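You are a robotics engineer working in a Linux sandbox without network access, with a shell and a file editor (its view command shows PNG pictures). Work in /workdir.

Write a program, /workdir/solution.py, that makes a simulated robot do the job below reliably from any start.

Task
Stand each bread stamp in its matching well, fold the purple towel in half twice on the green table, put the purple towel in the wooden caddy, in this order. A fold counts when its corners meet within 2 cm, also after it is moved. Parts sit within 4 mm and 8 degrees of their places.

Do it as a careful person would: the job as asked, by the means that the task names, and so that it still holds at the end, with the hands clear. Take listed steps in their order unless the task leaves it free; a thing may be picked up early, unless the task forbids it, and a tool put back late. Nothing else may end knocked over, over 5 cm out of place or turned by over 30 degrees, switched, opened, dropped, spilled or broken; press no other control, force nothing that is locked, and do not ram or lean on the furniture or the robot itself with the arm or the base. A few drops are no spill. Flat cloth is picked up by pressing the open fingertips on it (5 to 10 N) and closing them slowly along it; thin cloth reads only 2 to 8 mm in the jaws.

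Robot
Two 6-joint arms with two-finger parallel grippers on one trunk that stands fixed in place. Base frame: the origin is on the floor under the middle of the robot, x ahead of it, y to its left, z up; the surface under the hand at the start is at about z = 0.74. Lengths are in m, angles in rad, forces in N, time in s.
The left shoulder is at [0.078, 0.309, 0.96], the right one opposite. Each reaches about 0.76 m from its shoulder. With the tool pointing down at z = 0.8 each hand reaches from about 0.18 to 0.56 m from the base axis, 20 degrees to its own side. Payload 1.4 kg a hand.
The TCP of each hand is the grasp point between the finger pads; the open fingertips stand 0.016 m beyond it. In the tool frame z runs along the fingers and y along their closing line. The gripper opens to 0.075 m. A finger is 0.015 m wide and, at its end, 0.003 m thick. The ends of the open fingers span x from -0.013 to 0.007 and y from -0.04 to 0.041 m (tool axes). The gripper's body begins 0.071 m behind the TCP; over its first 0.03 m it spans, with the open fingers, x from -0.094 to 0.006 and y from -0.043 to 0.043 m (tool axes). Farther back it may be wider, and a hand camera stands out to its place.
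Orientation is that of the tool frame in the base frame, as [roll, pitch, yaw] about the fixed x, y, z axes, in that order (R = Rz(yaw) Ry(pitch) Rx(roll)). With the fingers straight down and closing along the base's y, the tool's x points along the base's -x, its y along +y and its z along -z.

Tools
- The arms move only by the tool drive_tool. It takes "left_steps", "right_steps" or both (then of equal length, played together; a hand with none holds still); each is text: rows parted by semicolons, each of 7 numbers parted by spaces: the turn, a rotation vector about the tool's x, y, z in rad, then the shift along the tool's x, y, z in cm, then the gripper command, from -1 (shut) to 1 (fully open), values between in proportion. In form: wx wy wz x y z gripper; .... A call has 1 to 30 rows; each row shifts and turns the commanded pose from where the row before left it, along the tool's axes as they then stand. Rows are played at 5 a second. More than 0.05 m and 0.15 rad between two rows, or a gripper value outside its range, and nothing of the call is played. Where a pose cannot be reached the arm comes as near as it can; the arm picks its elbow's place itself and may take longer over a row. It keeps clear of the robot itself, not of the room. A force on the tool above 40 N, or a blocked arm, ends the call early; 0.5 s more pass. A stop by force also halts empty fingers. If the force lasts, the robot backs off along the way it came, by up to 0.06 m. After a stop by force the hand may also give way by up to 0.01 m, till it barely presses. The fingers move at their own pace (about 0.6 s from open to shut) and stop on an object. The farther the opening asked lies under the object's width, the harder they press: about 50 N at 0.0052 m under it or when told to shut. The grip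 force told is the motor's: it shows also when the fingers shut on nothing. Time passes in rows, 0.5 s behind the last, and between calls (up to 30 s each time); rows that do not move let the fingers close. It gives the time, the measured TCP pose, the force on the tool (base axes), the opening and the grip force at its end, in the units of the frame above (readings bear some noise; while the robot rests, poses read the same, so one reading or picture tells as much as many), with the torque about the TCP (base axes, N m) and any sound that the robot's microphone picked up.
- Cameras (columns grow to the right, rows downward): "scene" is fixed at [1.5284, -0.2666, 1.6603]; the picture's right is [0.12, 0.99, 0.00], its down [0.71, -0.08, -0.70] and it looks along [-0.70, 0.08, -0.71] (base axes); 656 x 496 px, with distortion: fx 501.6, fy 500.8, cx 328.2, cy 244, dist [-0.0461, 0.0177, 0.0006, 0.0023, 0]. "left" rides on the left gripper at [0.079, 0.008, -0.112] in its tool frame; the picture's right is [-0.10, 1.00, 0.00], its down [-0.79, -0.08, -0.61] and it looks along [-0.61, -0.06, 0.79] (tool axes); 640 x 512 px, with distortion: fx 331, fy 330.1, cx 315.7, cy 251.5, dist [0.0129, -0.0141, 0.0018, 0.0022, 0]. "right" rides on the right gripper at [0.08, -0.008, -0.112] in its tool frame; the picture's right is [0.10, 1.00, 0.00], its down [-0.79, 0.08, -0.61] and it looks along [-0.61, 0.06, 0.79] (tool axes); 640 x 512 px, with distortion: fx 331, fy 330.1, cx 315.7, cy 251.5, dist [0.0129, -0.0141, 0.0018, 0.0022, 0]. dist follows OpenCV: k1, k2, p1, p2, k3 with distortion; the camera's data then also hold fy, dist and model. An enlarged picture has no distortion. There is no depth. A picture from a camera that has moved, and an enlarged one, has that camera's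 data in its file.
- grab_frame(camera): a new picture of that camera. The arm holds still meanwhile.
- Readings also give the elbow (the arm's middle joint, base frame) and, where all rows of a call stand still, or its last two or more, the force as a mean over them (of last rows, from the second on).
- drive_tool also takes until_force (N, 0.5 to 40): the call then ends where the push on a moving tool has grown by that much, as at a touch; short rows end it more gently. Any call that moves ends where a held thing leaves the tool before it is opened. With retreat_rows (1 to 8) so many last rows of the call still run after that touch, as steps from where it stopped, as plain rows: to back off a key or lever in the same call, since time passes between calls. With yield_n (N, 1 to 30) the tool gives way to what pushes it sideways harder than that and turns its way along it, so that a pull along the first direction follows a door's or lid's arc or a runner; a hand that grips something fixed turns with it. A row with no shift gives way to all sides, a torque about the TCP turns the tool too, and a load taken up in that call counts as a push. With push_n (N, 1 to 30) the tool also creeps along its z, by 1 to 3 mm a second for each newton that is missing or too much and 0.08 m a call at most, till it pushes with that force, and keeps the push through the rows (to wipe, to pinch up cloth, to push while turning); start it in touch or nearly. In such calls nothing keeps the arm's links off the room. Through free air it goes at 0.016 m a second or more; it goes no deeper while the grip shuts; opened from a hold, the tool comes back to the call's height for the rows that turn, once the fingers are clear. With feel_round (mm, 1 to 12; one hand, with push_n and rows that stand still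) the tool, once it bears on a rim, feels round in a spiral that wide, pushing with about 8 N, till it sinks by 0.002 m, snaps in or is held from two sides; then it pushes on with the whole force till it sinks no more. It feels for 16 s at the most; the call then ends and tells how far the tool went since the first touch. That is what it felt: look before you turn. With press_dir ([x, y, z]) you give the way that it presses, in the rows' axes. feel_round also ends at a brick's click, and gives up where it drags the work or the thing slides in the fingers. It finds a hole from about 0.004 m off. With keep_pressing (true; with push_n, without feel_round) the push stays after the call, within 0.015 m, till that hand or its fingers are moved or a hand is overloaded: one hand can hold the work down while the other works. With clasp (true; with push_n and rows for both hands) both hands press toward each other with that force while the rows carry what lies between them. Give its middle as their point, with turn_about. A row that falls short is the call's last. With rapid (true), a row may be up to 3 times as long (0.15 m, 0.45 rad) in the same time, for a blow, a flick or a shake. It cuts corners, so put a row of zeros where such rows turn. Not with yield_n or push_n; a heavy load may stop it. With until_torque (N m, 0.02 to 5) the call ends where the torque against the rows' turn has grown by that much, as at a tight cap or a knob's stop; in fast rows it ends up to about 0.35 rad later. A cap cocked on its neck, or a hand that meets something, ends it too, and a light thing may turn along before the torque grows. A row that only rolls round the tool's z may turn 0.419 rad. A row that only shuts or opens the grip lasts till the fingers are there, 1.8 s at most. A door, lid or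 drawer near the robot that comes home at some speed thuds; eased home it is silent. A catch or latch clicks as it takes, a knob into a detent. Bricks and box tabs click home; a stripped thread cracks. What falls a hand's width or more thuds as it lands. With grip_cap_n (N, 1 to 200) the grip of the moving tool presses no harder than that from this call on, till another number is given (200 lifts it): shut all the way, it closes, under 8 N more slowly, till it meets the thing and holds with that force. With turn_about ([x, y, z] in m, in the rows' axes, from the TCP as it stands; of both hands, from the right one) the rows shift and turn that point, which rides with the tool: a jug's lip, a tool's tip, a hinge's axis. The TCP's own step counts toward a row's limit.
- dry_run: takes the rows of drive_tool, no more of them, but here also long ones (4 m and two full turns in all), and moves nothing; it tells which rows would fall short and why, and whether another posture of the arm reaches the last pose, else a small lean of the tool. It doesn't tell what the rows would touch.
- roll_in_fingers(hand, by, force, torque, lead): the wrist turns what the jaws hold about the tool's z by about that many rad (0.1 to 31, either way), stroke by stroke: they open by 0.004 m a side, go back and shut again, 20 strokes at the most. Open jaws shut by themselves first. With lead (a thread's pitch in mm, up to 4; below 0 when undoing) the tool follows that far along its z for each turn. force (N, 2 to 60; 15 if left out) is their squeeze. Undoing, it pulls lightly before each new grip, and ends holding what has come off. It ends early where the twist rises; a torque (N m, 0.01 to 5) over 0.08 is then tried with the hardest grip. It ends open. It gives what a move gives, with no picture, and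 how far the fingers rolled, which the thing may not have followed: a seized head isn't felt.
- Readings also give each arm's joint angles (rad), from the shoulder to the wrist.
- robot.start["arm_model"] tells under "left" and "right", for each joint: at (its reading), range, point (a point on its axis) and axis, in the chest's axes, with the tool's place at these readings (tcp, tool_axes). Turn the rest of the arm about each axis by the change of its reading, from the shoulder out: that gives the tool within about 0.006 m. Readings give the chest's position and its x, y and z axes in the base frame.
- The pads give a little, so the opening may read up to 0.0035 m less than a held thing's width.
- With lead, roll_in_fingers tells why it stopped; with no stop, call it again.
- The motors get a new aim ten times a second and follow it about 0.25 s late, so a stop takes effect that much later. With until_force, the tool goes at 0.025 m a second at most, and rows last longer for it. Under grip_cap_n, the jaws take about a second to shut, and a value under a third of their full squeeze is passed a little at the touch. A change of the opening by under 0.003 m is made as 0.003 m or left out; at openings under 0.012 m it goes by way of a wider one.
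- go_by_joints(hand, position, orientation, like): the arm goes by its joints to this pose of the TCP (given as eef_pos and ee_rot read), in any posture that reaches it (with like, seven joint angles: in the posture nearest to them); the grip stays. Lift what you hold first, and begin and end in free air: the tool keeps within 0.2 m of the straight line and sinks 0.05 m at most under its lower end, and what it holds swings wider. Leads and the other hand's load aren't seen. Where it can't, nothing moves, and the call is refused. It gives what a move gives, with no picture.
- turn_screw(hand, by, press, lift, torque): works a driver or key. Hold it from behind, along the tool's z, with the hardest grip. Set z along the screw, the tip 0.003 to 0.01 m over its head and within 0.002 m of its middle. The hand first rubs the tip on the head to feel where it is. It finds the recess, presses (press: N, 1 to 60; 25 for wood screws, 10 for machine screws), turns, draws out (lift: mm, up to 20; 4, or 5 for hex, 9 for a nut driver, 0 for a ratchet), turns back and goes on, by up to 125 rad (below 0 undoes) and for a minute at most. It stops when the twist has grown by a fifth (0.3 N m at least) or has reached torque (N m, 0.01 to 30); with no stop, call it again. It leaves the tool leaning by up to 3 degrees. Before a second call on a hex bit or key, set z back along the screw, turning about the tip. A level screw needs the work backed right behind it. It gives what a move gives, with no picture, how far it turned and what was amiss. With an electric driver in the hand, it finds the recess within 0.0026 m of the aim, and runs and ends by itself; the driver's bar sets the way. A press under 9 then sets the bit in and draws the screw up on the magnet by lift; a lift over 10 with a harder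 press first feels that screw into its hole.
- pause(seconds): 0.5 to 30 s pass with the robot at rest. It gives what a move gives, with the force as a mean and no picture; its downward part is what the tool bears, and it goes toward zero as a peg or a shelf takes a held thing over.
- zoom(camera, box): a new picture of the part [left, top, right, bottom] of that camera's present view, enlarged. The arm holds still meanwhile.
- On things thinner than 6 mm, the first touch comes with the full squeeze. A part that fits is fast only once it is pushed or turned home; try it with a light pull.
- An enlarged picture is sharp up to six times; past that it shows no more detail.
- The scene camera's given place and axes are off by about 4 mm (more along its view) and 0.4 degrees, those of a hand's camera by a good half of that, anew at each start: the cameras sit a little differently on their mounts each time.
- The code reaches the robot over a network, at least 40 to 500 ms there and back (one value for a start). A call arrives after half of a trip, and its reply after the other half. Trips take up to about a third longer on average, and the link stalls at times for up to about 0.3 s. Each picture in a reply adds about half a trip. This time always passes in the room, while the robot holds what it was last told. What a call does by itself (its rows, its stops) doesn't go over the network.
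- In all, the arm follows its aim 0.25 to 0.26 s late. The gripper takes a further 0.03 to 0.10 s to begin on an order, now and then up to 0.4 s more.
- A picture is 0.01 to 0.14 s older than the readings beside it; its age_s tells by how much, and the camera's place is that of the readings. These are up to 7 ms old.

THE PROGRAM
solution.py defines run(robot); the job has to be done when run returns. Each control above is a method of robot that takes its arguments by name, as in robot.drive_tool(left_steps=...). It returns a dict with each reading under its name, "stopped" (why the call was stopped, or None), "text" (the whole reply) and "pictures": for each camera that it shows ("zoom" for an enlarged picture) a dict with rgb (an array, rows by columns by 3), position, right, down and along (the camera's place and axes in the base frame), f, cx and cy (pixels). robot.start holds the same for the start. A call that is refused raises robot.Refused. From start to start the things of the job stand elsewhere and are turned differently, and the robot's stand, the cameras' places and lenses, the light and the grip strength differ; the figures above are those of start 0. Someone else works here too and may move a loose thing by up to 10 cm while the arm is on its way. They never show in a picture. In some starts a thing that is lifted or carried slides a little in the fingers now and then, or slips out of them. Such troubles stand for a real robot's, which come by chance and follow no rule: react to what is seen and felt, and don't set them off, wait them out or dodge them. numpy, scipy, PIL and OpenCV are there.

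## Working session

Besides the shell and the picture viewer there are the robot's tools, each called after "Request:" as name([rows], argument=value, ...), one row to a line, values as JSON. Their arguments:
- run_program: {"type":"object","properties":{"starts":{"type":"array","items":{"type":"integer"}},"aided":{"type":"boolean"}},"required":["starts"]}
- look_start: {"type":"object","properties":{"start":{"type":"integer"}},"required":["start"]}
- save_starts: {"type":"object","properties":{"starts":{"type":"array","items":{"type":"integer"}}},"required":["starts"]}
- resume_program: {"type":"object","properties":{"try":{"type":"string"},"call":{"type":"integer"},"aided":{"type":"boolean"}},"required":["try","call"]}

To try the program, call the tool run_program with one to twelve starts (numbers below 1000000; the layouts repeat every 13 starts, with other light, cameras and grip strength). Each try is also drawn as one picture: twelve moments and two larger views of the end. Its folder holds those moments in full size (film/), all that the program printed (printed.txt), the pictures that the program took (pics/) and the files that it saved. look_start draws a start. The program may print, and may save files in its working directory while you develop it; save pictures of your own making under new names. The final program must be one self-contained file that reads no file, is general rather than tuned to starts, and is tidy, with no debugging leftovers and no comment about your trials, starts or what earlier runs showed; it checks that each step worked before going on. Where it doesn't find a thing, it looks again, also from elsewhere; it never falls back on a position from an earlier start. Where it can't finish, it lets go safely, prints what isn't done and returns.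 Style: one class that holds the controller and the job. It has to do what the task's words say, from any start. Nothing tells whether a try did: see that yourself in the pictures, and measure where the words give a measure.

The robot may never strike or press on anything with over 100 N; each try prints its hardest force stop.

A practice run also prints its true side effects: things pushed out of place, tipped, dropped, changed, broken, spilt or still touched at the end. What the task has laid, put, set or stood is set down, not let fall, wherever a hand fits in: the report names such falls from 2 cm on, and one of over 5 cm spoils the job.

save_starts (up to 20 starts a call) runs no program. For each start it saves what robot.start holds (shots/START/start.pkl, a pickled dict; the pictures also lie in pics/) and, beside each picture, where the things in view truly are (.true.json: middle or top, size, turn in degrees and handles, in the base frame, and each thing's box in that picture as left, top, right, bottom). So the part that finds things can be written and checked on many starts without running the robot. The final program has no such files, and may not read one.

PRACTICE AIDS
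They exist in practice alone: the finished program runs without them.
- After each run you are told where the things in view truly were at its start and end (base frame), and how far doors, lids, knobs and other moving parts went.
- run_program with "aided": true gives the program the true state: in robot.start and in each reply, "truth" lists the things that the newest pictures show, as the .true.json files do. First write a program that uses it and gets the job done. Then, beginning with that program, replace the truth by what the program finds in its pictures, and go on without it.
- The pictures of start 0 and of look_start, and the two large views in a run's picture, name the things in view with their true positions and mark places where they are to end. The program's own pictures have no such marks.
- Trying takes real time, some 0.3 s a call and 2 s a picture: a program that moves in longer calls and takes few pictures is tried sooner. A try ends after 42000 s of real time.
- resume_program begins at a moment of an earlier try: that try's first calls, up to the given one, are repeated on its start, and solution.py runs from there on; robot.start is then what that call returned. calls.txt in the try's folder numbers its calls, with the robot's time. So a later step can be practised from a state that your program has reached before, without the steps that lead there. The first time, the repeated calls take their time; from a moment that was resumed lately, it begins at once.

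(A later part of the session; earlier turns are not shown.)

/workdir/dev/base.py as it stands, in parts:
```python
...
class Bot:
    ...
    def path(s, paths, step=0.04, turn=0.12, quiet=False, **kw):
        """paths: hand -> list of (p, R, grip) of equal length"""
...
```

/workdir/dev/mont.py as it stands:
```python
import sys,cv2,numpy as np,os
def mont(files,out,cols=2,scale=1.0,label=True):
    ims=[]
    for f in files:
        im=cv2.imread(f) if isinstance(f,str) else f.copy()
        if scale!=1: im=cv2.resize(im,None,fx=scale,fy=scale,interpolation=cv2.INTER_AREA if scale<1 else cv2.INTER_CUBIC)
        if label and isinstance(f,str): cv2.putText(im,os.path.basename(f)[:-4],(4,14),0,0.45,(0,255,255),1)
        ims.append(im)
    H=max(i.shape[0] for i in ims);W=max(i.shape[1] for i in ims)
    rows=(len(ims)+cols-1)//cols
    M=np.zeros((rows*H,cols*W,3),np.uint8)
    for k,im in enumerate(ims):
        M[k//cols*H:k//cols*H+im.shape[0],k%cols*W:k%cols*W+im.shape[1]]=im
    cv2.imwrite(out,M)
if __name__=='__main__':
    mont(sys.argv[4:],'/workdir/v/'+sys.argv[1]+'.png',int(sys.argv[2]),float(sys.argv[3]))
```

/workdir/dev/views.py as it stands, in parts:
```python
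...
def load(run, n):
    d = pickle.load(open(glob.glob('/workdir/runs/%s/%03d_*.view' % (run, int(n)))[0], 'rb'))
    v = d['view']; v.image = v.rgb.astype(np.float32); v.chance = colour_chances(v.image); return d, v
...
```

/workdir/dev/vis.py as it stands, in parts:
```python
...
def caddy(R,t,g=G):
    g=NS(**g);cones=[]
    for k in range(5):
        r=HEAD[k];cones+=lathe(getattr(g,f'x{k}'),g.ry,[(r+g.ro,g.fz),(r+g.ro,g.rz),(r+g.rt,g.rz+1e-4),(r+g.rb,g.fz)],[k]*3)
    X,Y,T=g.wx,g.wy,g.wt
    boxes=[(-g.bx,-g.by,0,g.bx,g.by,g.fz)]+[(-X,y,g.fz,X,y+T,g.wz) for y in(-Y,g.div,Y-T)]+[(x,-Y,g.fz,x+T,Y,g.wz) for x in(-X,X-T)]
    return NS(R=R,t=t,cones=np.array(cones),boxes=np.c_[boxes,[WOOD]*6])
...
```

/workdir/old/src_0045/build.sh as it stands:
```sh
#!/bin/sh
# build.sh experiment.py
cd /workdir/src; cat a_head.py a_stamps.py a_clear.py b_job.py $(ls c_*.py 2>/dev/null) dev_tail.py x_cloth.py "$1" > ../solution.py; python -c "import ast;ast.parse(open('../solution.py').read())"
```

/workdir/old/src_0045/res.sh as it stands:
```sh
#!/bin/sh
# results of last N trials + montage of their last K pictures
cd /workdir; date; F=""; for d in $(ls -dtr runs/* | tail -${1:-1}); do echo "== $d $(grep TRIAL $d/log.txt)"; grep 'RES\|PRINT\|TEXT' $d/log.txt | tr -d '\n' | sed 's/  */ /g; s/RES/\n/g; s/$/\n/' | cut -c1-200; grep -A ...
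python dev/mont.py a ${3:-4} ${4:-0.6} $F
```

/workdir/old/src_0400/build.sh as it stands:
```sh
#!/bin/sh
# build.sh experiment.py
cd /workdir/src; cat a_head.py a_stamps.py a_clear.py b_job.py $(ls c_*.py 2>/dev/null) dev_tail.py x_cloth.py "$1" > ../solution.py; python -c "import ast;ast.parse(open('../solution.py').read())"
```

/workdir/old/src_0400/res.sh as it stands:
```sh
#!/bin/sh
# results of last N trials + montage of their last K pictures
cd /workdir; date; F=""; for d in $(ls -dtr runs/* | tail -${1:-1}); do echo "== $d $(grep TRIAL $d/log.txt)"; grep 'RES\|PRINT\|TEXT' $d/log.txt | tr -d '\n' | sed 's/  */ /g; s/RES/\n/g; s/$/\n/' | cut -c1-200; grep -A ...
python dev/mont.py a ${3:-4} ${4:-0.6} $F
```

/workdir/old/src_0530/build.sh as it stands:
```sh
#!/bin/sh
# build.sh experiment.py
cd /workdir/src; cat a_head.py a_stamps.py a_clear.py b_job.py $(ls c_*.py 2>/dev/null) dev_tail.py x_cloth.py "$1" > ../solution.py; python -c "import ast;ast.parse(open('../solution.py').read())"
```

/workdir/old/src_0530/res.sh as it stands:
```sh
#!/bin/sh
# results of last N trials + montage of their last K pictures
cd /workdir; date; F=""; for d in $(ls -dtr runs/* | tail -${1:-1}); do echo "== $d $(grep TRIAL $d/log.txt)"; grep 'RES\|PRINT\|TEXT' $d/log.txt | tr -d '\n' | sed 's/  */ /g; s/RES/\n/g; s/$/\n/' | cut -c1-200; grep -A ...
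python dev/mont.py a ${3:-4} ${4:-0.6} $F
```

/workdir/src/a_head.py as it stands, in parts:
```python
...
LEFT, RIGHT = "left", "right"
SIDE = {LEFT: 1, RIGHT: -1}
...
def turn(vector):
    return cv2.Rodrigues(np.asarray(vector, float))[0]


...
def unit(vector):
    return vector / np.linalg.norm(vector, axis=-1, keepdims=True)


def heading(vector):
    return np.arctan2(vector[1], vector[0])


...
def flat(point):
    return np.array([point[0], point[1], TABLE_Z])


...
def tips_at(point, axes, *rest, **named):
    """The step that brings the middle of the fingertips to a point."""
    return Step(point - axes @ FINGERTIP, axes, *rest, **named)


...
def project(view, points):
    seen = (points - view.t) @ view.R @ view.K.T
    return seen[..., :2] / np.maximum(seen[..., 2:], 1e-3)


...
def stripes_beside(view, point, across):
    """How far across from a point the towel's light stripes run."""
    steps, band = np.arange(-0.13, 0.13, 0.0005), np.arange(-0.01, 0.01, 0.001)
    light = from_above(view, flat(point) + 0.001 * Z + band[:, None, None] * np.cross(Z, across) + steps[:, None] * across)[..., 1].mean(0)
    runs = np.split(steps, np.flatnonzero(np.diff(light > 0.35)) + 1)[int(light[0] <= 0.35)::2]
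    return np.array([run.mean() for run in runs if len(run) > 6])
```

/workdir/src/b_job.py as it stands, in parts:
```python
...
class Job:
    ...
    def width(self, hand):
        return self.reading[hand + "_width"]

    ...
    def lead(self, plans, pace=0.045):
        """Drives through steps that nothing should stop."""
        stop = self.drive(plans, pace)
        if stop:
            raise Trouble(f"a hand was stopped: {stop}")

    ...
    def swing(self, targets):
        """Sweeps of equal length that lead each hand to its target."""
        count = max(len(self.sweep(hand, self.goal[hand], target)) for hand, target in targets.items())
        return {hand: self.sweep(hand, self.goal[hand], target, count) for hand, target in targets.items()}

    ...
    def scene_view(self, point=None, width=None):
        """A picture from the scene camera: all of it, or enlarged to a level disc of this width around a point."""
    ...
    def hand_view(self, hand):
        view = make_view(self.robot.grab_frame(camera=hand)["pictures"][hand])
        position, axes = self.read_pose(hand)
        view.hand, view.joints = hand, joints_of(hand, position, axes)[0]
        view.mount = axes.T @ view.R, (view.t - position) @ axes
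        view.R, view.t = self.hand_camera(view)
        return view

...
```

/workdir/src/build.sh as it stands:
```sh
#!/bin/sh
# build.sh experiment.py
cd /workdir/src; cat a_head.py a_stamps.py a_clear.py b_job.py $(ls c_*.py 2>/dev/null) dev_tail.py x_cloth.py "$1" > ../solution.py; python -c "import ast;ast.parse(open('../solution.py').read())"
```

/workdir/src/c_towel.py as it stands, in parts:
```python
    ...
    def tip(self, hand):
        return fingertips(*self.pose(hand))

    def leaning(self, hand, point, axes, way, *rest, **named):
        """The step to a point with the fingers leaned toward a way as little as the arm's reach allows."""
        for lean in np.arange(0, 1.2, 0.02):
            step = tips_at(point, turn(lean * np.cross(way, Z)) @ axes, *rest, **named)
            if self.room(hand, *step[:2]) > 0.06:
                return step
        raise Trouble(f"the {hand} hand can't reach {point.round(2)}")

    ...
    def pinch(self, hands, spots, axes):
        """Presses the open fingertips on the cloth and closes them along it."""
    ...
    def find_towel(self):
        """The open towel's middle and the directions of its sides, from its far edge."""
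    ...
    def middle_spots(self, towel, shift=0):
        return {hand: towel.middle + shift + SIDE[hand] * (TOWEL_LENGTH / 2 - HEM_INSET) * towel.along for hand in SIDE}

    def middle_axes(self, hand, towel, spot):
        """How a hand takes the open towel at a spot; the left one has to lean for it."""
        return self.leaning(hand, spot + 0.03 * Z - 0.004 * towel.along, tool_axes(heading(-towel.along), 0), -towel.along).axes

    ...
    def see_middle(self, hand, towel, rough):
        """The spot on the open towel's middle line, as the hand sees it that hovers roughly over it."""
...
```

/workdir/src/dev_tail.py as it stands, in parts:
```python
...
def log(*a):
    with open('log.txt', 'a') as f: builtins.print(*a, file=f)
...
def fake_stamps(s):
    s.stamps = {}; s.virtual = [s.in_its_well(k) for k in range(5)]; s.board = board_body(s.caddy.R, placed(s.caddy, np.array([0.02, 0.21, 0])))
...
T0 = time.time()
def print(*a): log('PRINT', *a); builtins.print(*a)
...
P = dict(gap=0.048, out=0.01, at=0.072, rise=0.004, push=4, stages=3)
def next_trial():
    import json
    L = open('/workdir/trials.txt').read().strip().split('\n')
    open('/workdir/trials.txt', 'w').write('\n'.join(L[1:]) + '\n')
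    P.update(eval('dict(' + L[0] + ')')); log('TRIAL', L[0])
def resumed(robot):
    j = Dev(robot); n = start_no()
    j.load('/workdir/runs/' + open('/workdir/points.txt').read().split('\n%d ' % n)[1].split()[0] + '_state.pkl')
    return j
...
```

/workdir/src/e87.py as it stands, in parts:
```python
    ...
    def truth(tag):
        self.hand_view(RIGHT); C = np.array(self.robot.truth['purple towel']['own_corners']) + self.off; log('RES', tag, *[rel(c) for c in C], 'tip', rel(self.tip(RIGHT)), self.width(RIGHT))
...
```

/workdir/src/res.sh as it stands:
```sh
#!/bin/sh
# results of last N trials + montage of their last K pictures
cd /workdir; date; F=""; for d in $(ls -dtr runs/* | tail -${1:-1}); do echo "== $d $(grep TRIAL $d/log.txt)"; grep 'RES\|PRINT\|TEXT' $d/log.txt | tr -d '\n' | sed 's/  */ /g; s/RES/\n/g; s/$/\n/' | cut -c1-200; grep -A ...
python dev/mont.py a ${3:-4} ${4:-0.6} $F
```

View /workdir/v/a.png

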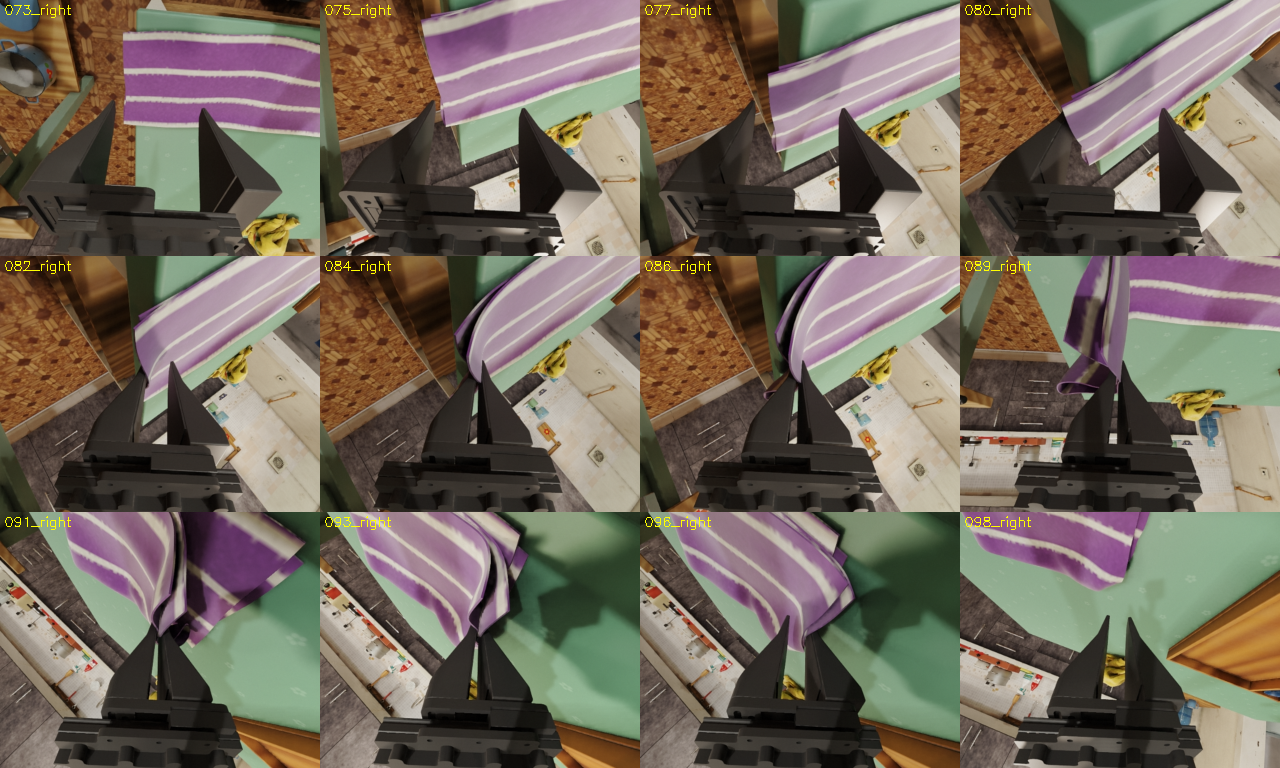

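```bash
cd /workdir; python - <<'E'
import sys; sys.argv=['x']; sys.path.insert(0,'/workdir/dev')
from views import *
import json
np.set_printoptions(precision=1, suppress=True, linewidth=200)
for s in range(13):
    T=json.load(open(glob.glob(f'/workdir/shots/{s}/pics/*scene.true.json')[0])); T=T if isinstance(T,list) else T.get('things',T)
    print(s,[t.get('top') for t in T if t['name']=='green table'],end='; ')
print()
tiles=[]
for r,n in (('140_start1005',21),('139_start1006',21),('142_start1011',21)):
    d,v=load(r,n); C=np.array(d['truth']['purple towel']['own_corners'])+d['off']
    a,b=flat((C[0]+C[1])/2),flat((C[2]+C[3])/2); B=unit(a-b); A=np.cross(B,Z); m=(a+b)/2
    print(r,'corners',[(1000*np.array([(c-m)@A,(c-m)@B])).round() for c in C])
    u,w=np.arange(-0.19,0.19,0.0005),np.arange(-0.26,0.26,0.0005)
    G=m+0.001*Z+w[:,None,None]*B+u[:,None]*A
    im=cv2.remap(v.rgb,project(v,G).astype(np.float32),None,cv2.INTER_LINEAR); im[:,len(u)//2]=255,255,0; tiles.append(cv2.resize(im[::-1],None,fx=0.6,fy=0.6))
    ys=np.arange(0.215,-0.216,-0.02); out=[]
    for y in ys:
        st=stripes_beside(v,m+y*B,A); out.append(1000*(st[abs(st+0.005).argmin()]+0.005) if len(st) else np.nan)
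    print(np.array(out))
print(1000*ys)
cv2.imwrite('/workdir/v/a.png',np.hstack(tiles)[...,::-1])
E
```

```text
0 [[0.67, -0.03, 0.74]]; 1 [[0.67, 0.07, 0.74]]; 2 [[0.67, 0.07, 0.74]]; 3 [[0.72, 0.12, 0.74]]; 4 [[0.67, 0.07, 0.74]]; 5 [[0.72, 0.12, 0.74]]; 6 [[0.67, 0.02, 0.74]]; 7 [[0.67, 0.07, 0.74]]; 8 [[0.67, 0.07, 0.74]]; 9 [[0.72, 0.07, 0.74]]; 10 [[0.72, 0.07, 0.74]]; 11 [[0.72, 0.07, 0.74]]; 12 [[0.67, 0.02, 0.74]]; 
140_start1005 corners [array([158., 232.]), array([-158.,  229.]), array([-158., -232.]), array([ 158., -229.])]
[ 6.3  7.   6.8  5.5  4.5  3.5  3.8  4.3  4.5  4.   2.5  1.3 -0.7 -1.2 -0.7  0.8  3.3  5.5  7.   7.3  7.5  7.5]
139_start1006 corners [array([159., 230.]), array([-159.,  229.]), array([-158., -231.]), array([ 158., -228.])]
[ 4.8  5.5  4.8  3.5  2.5  1.5  1.8  1.8  2.   1.5  0.  -1.5 -3.7 -4.5 -4.5 -2.7 -0.5  1.5  3.   3.3  3.3  3. ]
142_start1011 corners [array([159., 228.]), array([-159.,  227.]), array([-157., -220.]), array([ 157., -234.])]
[  1.3   1.8   1.8   0.   -1.5  -3.   -3.5  -3.2  -3.2  -4.   -5.7  -7.5  -9.5 -11.  -11.  -10.   -8.2  -6.   -5.2  -4.7  -5.2  -8. ]
[ 215.  195.  175.  155.  135.  115.   95.   75.   55.   35.   15.   -5.  -25.  -45.  -65.  -85. -105. -125. -145. -165. -185. -205.]
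```

View /workdir/v/a.png

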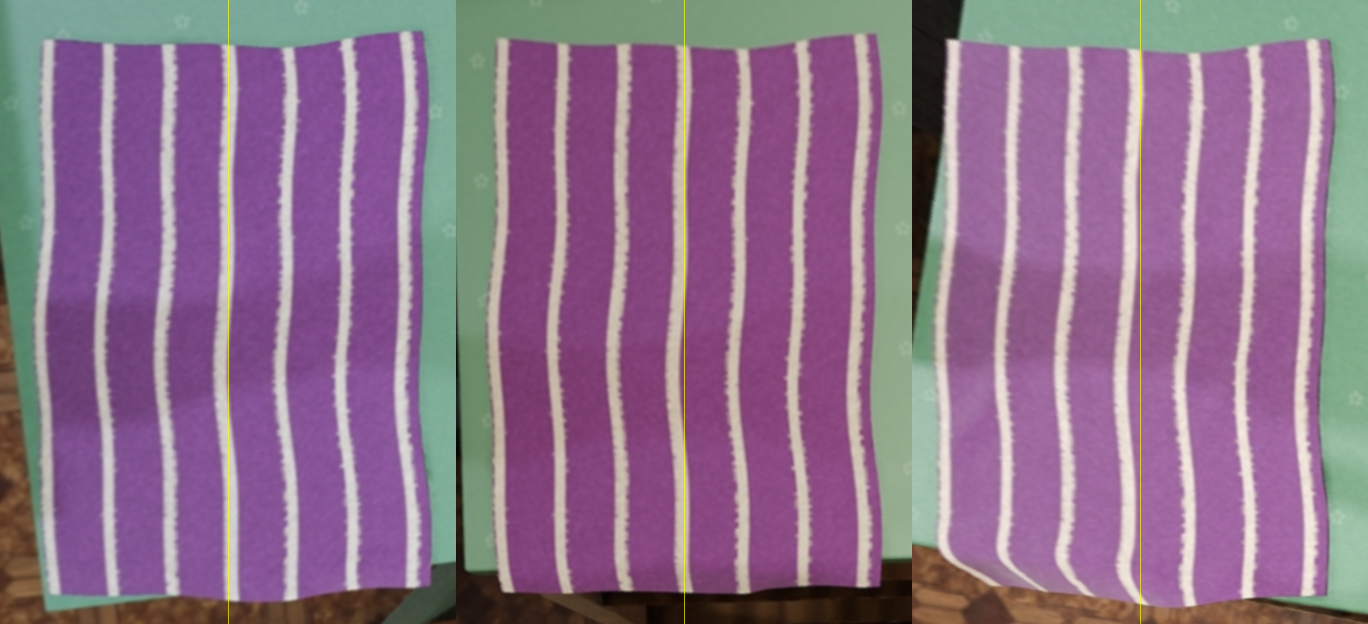

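```bash
cd /workdir; sed -n 20,30p runs/140_start1005/calls.txt | tr '\n' ';'; echo "1005 140_start1005/026" >> points.txt; cat > src/e88.py <<'E'
def run(robot):
    j = resumed(robot); P.update(L=0.055, R=0.055, taut=0.005, yawL=0, yawR=0, dL=0, dR=0, twistL=0, pitchL=0); next_trial(); fake_stamps(j); self = j
    towel = j.find_towel(); spots = j.middle_spots(towel); axes = {h: j.middle_axes(h, towel, spots[h]) for h in SIDE}
    def at(hand, height, *rest, **named): return tips_at(spots[hand] + height * Z, axes[hand], *rest, **named)
    j.lead(j.swing({h: at(h, 0.03, 0.04) for h in SIDE}))
    for h in SIDE:
        k = h[0].upper(); spots[h] = j.see_middle(h, towel, spots[h]) + SIDE[h] * (0.055 - P[k]) * towel.along + P['d' + k] * towel.across
        axes[h] = j.middle_axes(h, Record(along=turn(P['yaw' + k] * Z) @ towel.along), spots[h])
    j.pinch(list(SIDE), spots, axes); j.lead({h: [at(h, 0.02, push=0, rows=2)] for h in SIDE})
    for h in SIDE: log('RES', (stripes_beside(j.hand_view(h), j.tip(h), towel.across) * 1000).round().astype(int), j.width(h), round(np.arccos(-axes[h][2, 2]), 2))
    taut = np.linalg.norm(spots[LEFT] - spots[RIGHT]) / 2 + P['taut']; edge = flat([self.table_corner[0], self.caddy.t[1] - 0.41])
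    def held(hand, ahead, height, *rest, **named):
        straight = turn(P['pitchL'] * (hand == LEFT) * Y) @ turn((P['twistL'] * (hand == LEFT) - heading(towel.across)) * Z) @ axes[hand]
        return self.leaning(hand, edge + [ahead, SIDE[hand] * taut - (P['L'] - P['R']) / 2, height], straight, -Y, *rest, **named)
    self.lead({hand: [held(hand, towel.middle[0] - edge[0] - 0.06, 0.13), held(hand, -0.03, 0.17), held(hand, -0.03, 0.05)] for hand in SIDE}, 0.03)
    self.lead({hand: [held(hand, 0.09, 0.035), held(hand, 0.16, 0.015), held(hand, 0.172, 0.012, 0.024, rows=2),
                      held(hand, 0.19, 0.012, rows=2), held(hand, 0.18, 0.065)] for hand in SIDE}, 0.02)
    j.scene_view(edge + [0.1, 0, 0], 0.55); t = j.robot.truth['purple towel']; C = np.array(t['own_corners'])
    log('RES', *((C[[1, 2]] - C[[0, 3]]) * 1000).round().astype(int), t['top_z'], 'real', round(time.time() - T0))
E
sh src/build.sh e88.py; cat > trials.txt <<'E'
L=0.03
L=0.08
taut=-0.003
dL=-0.009
yawL=0.2
yawL=-0.2
E
```

```text
20 39.9 s grab_frame;21 40.3 s zoom;22 44.8 s drive_tool;23 46.4 s drive_tool;24 47.9 s drive_tool;25 49.5 s drive_tool;26 54.1 s drive_tool;27 54.4 s zoom;28 59.6 s drive_tool;29 59.9 s grab_frame;30 60.3 s grab_frame;
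```

Request:
resume_program(try="140_start1005", call=26, aided=true)

```text
start 1005: the program ran to its end; ended at 83 s after 15 calls; force stops 0; side effects: none; picture: runs/144_start1005/film.png
truly, at the start (base frame, m): wooden caddy middle [0.47, 0.19, 0.755], turned 90.0 degrees; smallest bread stamp middle [0.479, 0.393, 0.796], turned 92.0 degrees; small bread stamp middle [0.612, 0.428, 0.796], turned 101.0 degrees; medium bread stamp middle [0.341, 0.416, 0.796], turned -164.0 degrees; large bread stamp middle [0.418, 0.391, 0.796], turned 92.0 degrees; largest bread stamp middle [0.546, 0.395, 0.796], turned 92.0 degrees; purple towel middle [0.457, -0.304, 0.741], its own corners [[0.643, -0.087, 0.741], [0.329, -0.055, 0.742], [0.278, -0.513, 0.741], [0.593, -0.545, 0.74]], 100% lying open; green table top [0.67, 0.07, 0.74], turned 90.0 degrees; wooden caddy top [0.47, 0.154, 0.748], turned 90.0 degrees; stamp board middle [0.482, 0.393, 0.745], turned 92.0 degrees
truly, at the end (base frame, m): wooden caddy middle [0.47, 0.19, 0.755], turned 90.0 degrees; smallest bread stamp middle [0.479, 0.393, 0.796], turned 92.0 degrees; small bread stamp middle [0.612, 0.428, 0.796], turned 101.0 degrees; medium bread stamp middle [0.341, 0.416, 0.796], turned -164.0 degrees; large bread stamp middle [0.418, 0.391, 0.796], turned 92.0 degrees; largest bread stamp middle [0.546, 0.395, 0.796], turned 92.0 degrees; purple towel middle [0.366, -0.225, 0.742], its own corners [[0.291, 0.011, 0.741], [0.284, 0.003, 0.743], [0.298, -0.453, 0.743], [0.296, -0.447, 0.741]], 53% lying open; green table top [0.67, 0.07, 0.74], turned 90.0 degrees; wooden caddy top [0.47, 0.154, 0.748], turned 90.0 degrees; stamp board middle [0.482, 0.393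, 0.745], turned 92.0 degrees
```

```bash
cd /workdir; sh src/res.sh 1 3
```

```text
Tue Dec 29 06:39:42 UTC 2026
== runs/144_start1005 TRIAL L=0.03

 [-88 -36 30 81] 0.0022 0.32
 [-86 -36 28 74 123] 0.002 0.0
 [-7 -8 2] [ 2 -6 2] 0.756 real 449
```

Request:
resume_program(try="140_start1005", call=26, aided=true)

```text
start 1005: the program ran to its end; ended at 80 s after 14 calls; force stops 0; side effects: none; picture: runs/145_start1005/film.png
truly, at the start (base frame, m): wooden caddy middle [0.47, 0.19, 0.755], turned 90.0 degrees; smallest bread stamp middle [0.479, 0.393, 0.796], turned 92.0 degrees; small bread stamp middle [0.612, 0.428, 0.796], turned 101.0 degrees; medium bread stamp middle [0.341, 0.416, 0.796], turned -164.0 degrees; large bread stamp middle [0.418, 0.391, 0.796], turned 92.0 degrees; largest bread stamp middle [0.546, 0.395, 0.796], turned 92.0 degrees; purple towel middle [0.457, -0.304, 0.741], its own corners [[0.643, -0.087, 0.741], [0.329, -0.055, 0.742], [0.278, -0.513, 0.741], [0.593, -0.545, 0.74]], 100% lying open; green table top [0.67, 0.07, 0.74], turned 90.0 degrees; wooden caddy top [0.47, 0.154, 0.748], turned 90.0 degrees; stamp board middle [0.482, 0.393, 0.745], turned 92.0 degrees
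truly, at the end (base frame, m): wooden caddy middle [0.47, 0.19, 0.755], turned 90.0 degrees; smallest bread stamp middle [0.479, 0.393, 0.796], turned 92.0 degrees; small bread stamp middle [0.612, 0.428, 0.796], turned 101.0 degrees; medium bread stamp middle [0.341, 0.416, 0.796], turned -164.0 degrees; large bread stamp middle [0.418, 0.391, 0.796], turned 92.0 degrees; largest bread stamp middle [0.546, 0.395, 0.796], turned 92.0 degrees; purple towel middle [0.365, -0.228, 0.742], its own corners [[0.287, 0.006, 0.741], [0.281, -0.001, 0.744], [0.299, -0.457, 0.743], [0.297, -0.451, 0.741]], 53% lying open; green table top [0.67, 0.07, 0.74], turned 90.0 degrees; wooden caddy top [0.47, 0.154, 0.748], turned 90.0 degrees
```

Request:
resume_program(try="140_start1005", call=26, aided=true)

```text
start 1005: the program ran to its end; ended at 80 s after 14 calls; force stops 0; side effects: none; picture: runs/146_start1005/film.png
truly, at the start (base frame, m): wooden caddy middle [0.47, 0.19, 0.755], turned 90.0 degrees; smallest bread stamp middle [0.479, 0.393, 0.796], turned 92.0 degrees; small bread stamp middle [0.612, 0.428, 0.796], turned 101.0 degrees; medium bread stamp middle [0.341, 0.416, 0.796], turned -164.0 degrees; large bread stamp middle [0.418, 0.391, 0.796], turned 92.0 degrees; largest bread stamp middle [0.546, 0.395, 0.796], turned 92.0 degrees; purple towel middle [0.457, -0.304, 0.741], its own corners [[0.643, -0.087, 0.741], [0.329, -0.055, 0.742], [0.278, -0.513, 0.741], [0.593, -0.545, 0.74]], 100% lying open; green table top [0.67, 0.07, 0.74], turned 90.0 degrees; wooden caddy top [0.47, 0.154, 0.748], turned 90.0 degrees; stamp board middle [0.482, 0.393, 0.745], turned 92.0 degrees
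truly, at the end (base frame, m): wooden caddy middle [0.47, 0.19, 0.755], turned 90.0 degrees; smallest bread stamp middle [0.479, 0.393, 0.796], turned 92.0 degrees; small bread stamp middle [0.612, 0.428, 0.796], turned 101.0 degrees; medium bread stamp middle [0.341, 0.416, 0.796], turned -164.0 degrees; large bread stamp middle [0.418, 0.391, 0.796], turned 92.0 degrees; largest bread stamp middle [0.546, 0.395, 0.796], turned 92.0 degrees; purple towel middle [0.363, -0.226, 0.742], its own corners [[0.287, 0.008, 0.741], [0.279, 0.002, 0.744], [0.302, -0.457, 0.743], [0.3, -0.45, 0.741]], 52% lying open; green table top [0.67, 0.07, 0.74], turned 90.0 degrees; wooden caddy top [0.47, 0.154, 0.748], turned 90.0 degrees; stamp board middle [0.482, 0.393, 0.745], turned 92.0 degrees
```

Request:
resume_program(try="140_start1005", call=26, aided=true)

```text
start 1005: the program ran to its end; ended at 80 s after 14 calls; force stops 0; side effects: none; picture: runs/147_start1005/film.png
truly, at the start (base frame, m): wooden caddy middle [0.47, 0.19, 0.755], turned 90.0 degrees; smallest bread stamp middle [0.479, 0.393, 0.796], turned 92.0 degrees; small bread stamp middle [0.612, 0.428, 0.796], turned 101.0 degrees; medium bread stamp middle [0.341, 0.416, 0.796], turned -164.0 degrees; large bread stamp middle [0.418, 0.391, 0.796], turned 92.0 degrees; largest bread stamp middle [0.546, 0.395, 0.796], turned 92.0 degrees; purple towel middle [0.457, -0.304, 0.741], its own corners [[0.643, -0.087, 0.741], [0.329, -0.055, 0.742], [0.278, -0.513, 0.741], [0.593, -0.545, 0.74]], 100% lying open; green table top [0.67, 0.07, 0.74], turned 90.0 degrees; wooden caddy top [0.47, 0.154, 0.748], turned 90.0 degrees; stamp board middle [0.482, 0.393, 0.745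], turned 92.0 degrees
truly, at the end (base frame, m): wooden caddy middle [0.47, 0.19, 0.755], turned 90.0 degrees; smallest bread stamp middle [0.479, 0.393, 0.796], turned 92.0 degrees; small bread stamp middle [0.612, 0.428, 0.796], turned 101.0 degrees; medium bread stamp middle [0.341, 0.416, 0.796], turned -164.0 degrees; large bread stamp middle [0.418, 0.391, 0.796], turned 92.0 degrees; largest bread stamp middle [0.546, 0.395, 0.796], turned 92.0 degrees; purple towel middle [0.364, -0.226, 0.742], its own corners [[0.293, 0.01, 0.741], [0.284, 0.003, 0.743], [0.298, -0.454, 0.743], [0.295, -0.447, 0.741]], 51% lying open; green table top [0.67, 0.07, 0.74], turned 90.0 degrees; wooden caddy top [0.47, 0.154, 0.748], turned 90.0 degrees; stamp board middle [0.482, 0.393, 0.745], turned 92.0 degrees
```

Request:
resume_program(try="140_start1005", call=26, aided=true)

```text
start 1005: the program ran to its end; ended at 81 s after 14 calls; force stops 0; side effects: none; picture: runs/148_start1005/film.png
truly, at the start (base frame, m): wooden caddy middle [0.47, 0.19, 0.755], turned 90.0 degrees; smallest bread stamp middle [0.479, 0.393, 0.796], turned 92.0 degrees; small bread stamp middle [0.612, 0.428, 0.796], turned 101.0 degrees; medium bread stamp middle [0.341, 0.416, 0.796], turned -164.0 degrees; large bread stamp middle [0.418, 0.391, 0.796], turned 92.0 degrees; largest bread stamp middle [0.546, 0.395, 0.796], turned 92.0 degrees; purple towel middle [0.457, -0.304, 0.741], its own corners [[0.643, -0.087, 0.741], [0.329, -0.055, 0.742], [0.278, -0.513, 0.741], [0.593, -0.545, 0.74]], 100% lying open; green table top [0.67, 0.07, 0.74], turned 90.0 degrees; wooden caddy top [0.47, 0.154, 0.748], turned 90.0 degrees; stamp board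 middle [0.482, 0.393, 0.745], turned 92.0 degrees
truly, at the end (base frame, m): wooden caddy middle [0.47, 0.19, 0.755], turned 90.0 degrees; smallest bread stamp middle [0.479, 0.393, 0.796], turned 92.0 degrees; small bread stamp middle [0.612, 0.428, 0.796], turned 101.0 degrees; medium bread stamp middle [0.341, 0.416, 0.796], turned -164.0 degrees; large bread stamp middle [0.418, 0.391, 0.796], turned 92.0 degrees; largest bread stamp middle [0.546, 0.395, 0.796], turned 92.0 degrees; purple towel middle [0.362, -0.225, 0.742], its own corners [[0.285, 0.007, 0.741], [0.28, 0.003, 0.744], [0.296, -0.453, 0.743], [0.295, -0.449, 0.741]], 53% lying open; green table top [0.67, 0.07, 0.74], turned 90.0 degrees; wooden caddy top [0.47, 0.154, 0.748], turned 90.0 degrees; stamp board middle [0.482, 0.393, 0.745], turned 92.0 degrees
```

Request:
resume_program(try="140_start1005", call=26, aided=true)

```text
start 1005: the program ran to its end; ended at 86 s after 14 calls; force stops 0; side effects: none; picture: runs/149_start1005/film.png
truly, at the start (base frame, m): wooden caddy middle [0.47, 0.19, 0.755], turned 90.0 degrees; smallest bread stamp middle [0.479, 0.393, 0.796], turned 92.0 degrees; small bread stamp middle [0.612, 0.428, 0.796], turned 101.0 degrees; medium bread stamp middle [0.341, 0.416, 0.796], turned -164.0 degrees; large bread stamp middle [0.418, 0.391, 0.796], turned 92.0 degrees; largest bread stamp middle [0.546, 0.395, 0.796], turned 92.0 degrees; purple towel middle [0.457, -0.304, 0.741], its own corners [[0.643, -0.087, 0.741], [0.329, -0.055, 0.742], [0.278, -0.513, 0.741], [0.593, -0.545, 0.74]], 100% lying open; green table top [0.67, 0.07, 0.74], turned 90.0 degrees; wooden caddy top [0.47, 0.154, 0.748], turned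 90.0 degrees; stamp board middle [0.482, 0.393, 0.745], turned 92.0 degrees
truly, at the end (base frame, m): wooden caddy middle [0.47, 0.19, 0.755], turned 90.0 degrees; smallest bread stamp middle [0.479, 0.393, 0.796], turned 92.0 degrees; small bread stamp middle [0.612, 0.428, 0.796], turned 101.0 degrees; medium bread stamp middle [0.341, 0.416, 0.796], turned -164.0 degrees; large bread stamp middle [0.418, 0.391, 0.796], turned 92.0 degrees; largest bread stamp middle [0.546, 0.395, 0.796], turned 92.0 degrees; purple towel middle [0.363, -0.222, 0.742], its own corners [[0.297, 0.018, 0.741], [0.285, 0.007, 0.743], [0.294, -0.454, 0.743], [0.291, -0.442, 0.741]], 53% lying open; green table top [0.67, 0.07, 0.74], turned 90.0 degrees; wooden caddy top [0.47, 0.154, 0.748], turned 90.0 degrees; stamp board middle [0.482, 0.393, 0.745], turned 92.0 degrees
```

```bash
cd /workdir; sh src/res.sh 5 1 3 0.65
```

```text
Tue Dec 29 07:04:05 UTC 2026
== runs/145_start1005 TRIAL L=0.08

 [-91 -39 -2 30 81] 0.002 0.5
 [-86 -38 29 75 123] 0.002 0.0
 [-6 -7 3] [ 2 -6 2] 0.757 real 261
== runs/146_start1005 TRIAL taut=-0.003

 [-90 -38 31 82] 0.002 0.42
 [-86 -37 28 74 123] 0.0022 0.0
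 [-8 -6 3] [ 2 -7 2] 0.756 real 315
== runs/147_start1005 TRIAL dL=-0.009

 [-89 -38 31 82] 0.0018 0.36
 [-86 -37 26 73 122] 0.002 0.0
 [-9 -7 2] [ 3 -7 2] 0.76 real 247
== runs/148_start1005 TRIAL yawL=0.2

 [-88 -37 0 27 78 127] 0.002 0.36
 [-86 -37 28 74 123] 0.002 0.0
 [-5 -4 3] [ 1 -4 2] 0.756 real 216
== runs/149_start1005 TRIAL yawL=-0.2

 [-90 -38 30 82] 0.0022 0.54
 [-86 -37 27 74 123] 0.002 0.0
 [-12 -11 2] [ 3 -12 2] 0.76 real 181
```

```bash
cd /workdir; sed -i "s/twistL=0, pitchL=0/twistL=0, twistR=0, pitchL=0/; s/(P\['twistL'\] \* (hand == LEFT) - heading/(P['twist' + hand[0].upper()] - heading/" src/e88.py; sh src/build.sh e88.py; cat > trials.txt <<'E'
twistL=0.3
yawL=0.2, yawR=0.2
twistL=0.25, twistR=0.25
E
```

```text
(no output)
```

Request:
resume_program(try="140_start1005", call=26, aided=true)

```text
start 1005: the program ran to its end; ended at 80 s after 14 calls; force stops 0; side effects: none; picture: runs/150_start1005/film.png
truly, at the start (base frame, m): wooden caddy middle [0.47, 0.19, 0.755], turned 90.0 degrees; smallest bread stamp middle [0.479, 0.393, 0.796], turned 92.0 degrees; small bread stamp middle [0.612, 0.428, 0.796], turned 101.0 degrees; medium bread stamp middle [0.341, 0.416, 0.796], turned -164.0 degrees; large bread stamp middle [0.418, 0.391, 0.796], turned 92.0 degrees; largest bread stamp middle [0.546, 0.395, 0.796], turned 92.0 degrees; purple towel middle [0.457, -0.304, 0.741], its own corners [[0.643, -0.087, 0.741], [0.329, -0.055, 0.742], [0.278, -0.513, 0.741], [0.593, -0.545, 0.74]], 100% lying open; green table top [0.67, 0.07, 0.74], turned 90.0 degrees; wooden caddy top [0.47, 0.154, 0.748], turned 90.0 degrees; stamp board middle [0.482, 0.393, 0.745], turned 92.0 degrees
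truly, at the end (base frame, m): wooden caddy middle [0.47, 0.19, 0.755], turned 90.0 degrees; smallest bread stamp middle [0.479, 0.393, 0.796], turned 92.0 degrees; small bread stamp middle [0.612, 0.428, 0.796], turned 101.0 degrees; medium bread stamp middle [0.341, 0.416, 0.796], turned -164.0 degrees; large bread stamp middle [0.418, 0.391, 0.796], turned 92.0 degrees; largest bread stamp middle [0.546, 0.395, 0.796], turned 92.0 degrees; purple towel middle [0.37, -0.224, 0.742], its own corners [[0.304, 0.014, 0.741], [0.289, 0.003, 0.742], [0.301, -0.454, 0.743], [0.297, -0.442, 0.741]], 52% lying open; green table top [0.67, 0.07, 0.74], turned 90.0 degrees; wooden caddy top [0.47, 0.154, 0.748], turned 90.0 degrees; stamp board middle [0.482, 0.393, 0.745], turned 92.0 degrees
```

Request:
resume_program(try="140_start1005", call=26, aided=true)

```text
start 1005: the program ran to its end; ended at 81 s after 14 calls; force stops 0; side effects: none; picture: runs/151_start1005/film.png
truly, at the start (base frame, m): wooden caddy middle [0.47, 0.19, 0.755], turned 90.0 degrees; smallest bread stamp middle [0.479, 0.393, 0.796], turned 92.0 degrees; small bread stamp middle [0.612, 0.428, 0.796], turned 101.0 degrees; medium bread stamp middle [0.341, 0.416, 0.796], turned -164.0 degrees; large bread stamp middle [0.418, 0.391, 0.796], turned 92.0 degrees; largest bread stamp middle [0.546, 0.395, 0.796], turned 92.0 degrees; purple towel middle [0.457, -0.304, 0.741], its own corners [[0.643, -0.087, 0.741], [0.329, -0.055, 0.742], [0.278, -0.513, 0.741], [0.593, -0.545, 0.74]], 100% lying open; green table top [0.67, 0.07, 0.74], turned 90.0 degrees; wooden caddy top [0.47, 0.154, 0.748], turned 90.0 degrees; stamp board middle [0.482, 0.393,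 0.745], turned 92.0 degrees
truly, at the end (base frame, m): wooden caddy middle [0.47, 0.19, 0.755], turned 90.0 degrees; smallest bread stamp middle [0.479, 0.393, 0.796], turned 92.0 degrees; small bread stamp middle [0.612, 0.428, 0.796], turned 101.0 degrees; medium bread stamp middle [0.341, 0.416, 0.796], turned -164.0 degrees; large bread stamp middle [0.418, 0.391, 0.796], turned 92.0 degrees; largest bread stamp middle [0.546, 0.395, 0.796], turned 92.0 degrees; purple towel middle [0.361, -0.225, 0.742], its own corners [[0.284, 0.007, 0.741], [0.279, 0.006, 0.743], [0.297, -0.452, 0.743], [0.295, -0.453, 0.741]], 52% lying open; green table top [0.67, 0.07, 0.74], turned 90.0 degrees; wooden caddy top [0.47, 0.154, 0.748], turned 90.0 degrees; stamp board middle [0.482, 0.393, 0.745], turned 92.0 degrees
```

Request:
resume_program(try="140_start1005", call=26, aided=true)

```text
start 1005: the program ran to its end; ended at 80 s after 14 calls; force stops 0; side effects: none; picture: runs/152_start1005/film.png
truly, at the start (base frame, m): wooden caddy middle [0.47, 0.19, 0.755], turned 90.0 degrees; smallest bread stamp middle [0.479, 0.393, 0.796], turned 92.0 degrees; small bread stamp middle [0.612, 0.428, 0.796], turned 101.0 degrees; medium bread stamp middle [0.341, 0.416, 0.796], turned -164.0 degrees; large bread stamp middle [0.418, 0.391, 0.796], turned 92.0 degrees; largest bread stamp middle [0.546, 0.395, 0.796], turned 92.0 degrees; purple towel middle [0.457, -0.304, 0.741], its own corners [[0.643, -0.087, 0.741], [0.329, -0.055, 0.742], [0.278, -0.513, 0.741], [0.593, -0.545, 0.74]], 100% lying open; green table top [0.67, 0.07, 0.74], turned 90.0 degrees; wooden caddy top [0.47, 0.154, 0.748], turned 90.0 degrees; stamp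 board middle [0.482, 0.393, 0.745], turned 92.0 degrees
truly, at the end (base frame, m): wooden caddy middle [0.47, 0.19, 0.755], turned 90.0 degrees; smallest bread stamp middle [0.479, 0.393, 0.796], turned 92.0 degrees; small bread stamp middle [0.612, 0.428, 0.796], turned 101.0 degrees; medium bread stamp middle [0.341, 0.416, 0.796], turned -164.0 degrees; large bread stamp middle [0.418, 0.391, 0.796], turned 92.0 degrees; largest bread stamp middle [0.546, 0.395, 0.796], turned 92.0 degrees; purple towel middle [0.365, -0.226, 0.742], its own corners [[0.286, 0.009, 0.741], [0.282, -0.001, 0.744], [0.301, -0.456, 0.743], [0.297, -0.451, 0.741]], 52% lying open; green table top [0.67, 0.07, 0.74], turned 90.0 degrees; wooden caddy top [0.47, 0.154, 0.748], turned 90.0 degrees; stamp board middle [0.482, 0.393, 0.745], turned 92.0 degrees
```

```bash
cd /workdir; sh src/res.sh 3 1 3 0.65
```

```text
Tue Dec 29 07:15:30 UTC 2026
== runs/150_start1005 TRIAL twistL=0.3

 [-86 -47 12 56 105] 0.0022 0.4
 [-86 -38 27 73 122] 0.002 0.0
 [-15 -11 1] [ 4 -12 2] 0.758 real 175
== runs/151_start1005 TRIAL yawL=0.2, yawR=0.2

 [-87 -37 0 28 78 127] 0.002 0.36
 [-83 -35 26 73 121] 0.002 0.0
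 [-5 -1 2] [2 1 2] 0.756 real 186
== runs/152_start1005 TRIAL twistL=0.25, twistR=0.25

 [-91 -38 28 80] 0.002 0.4
 [-86 -38 28 74 123] 0.0022 0.0
 [ -4 -10 3] [ 4 -5 2] 0.756 real 184
```

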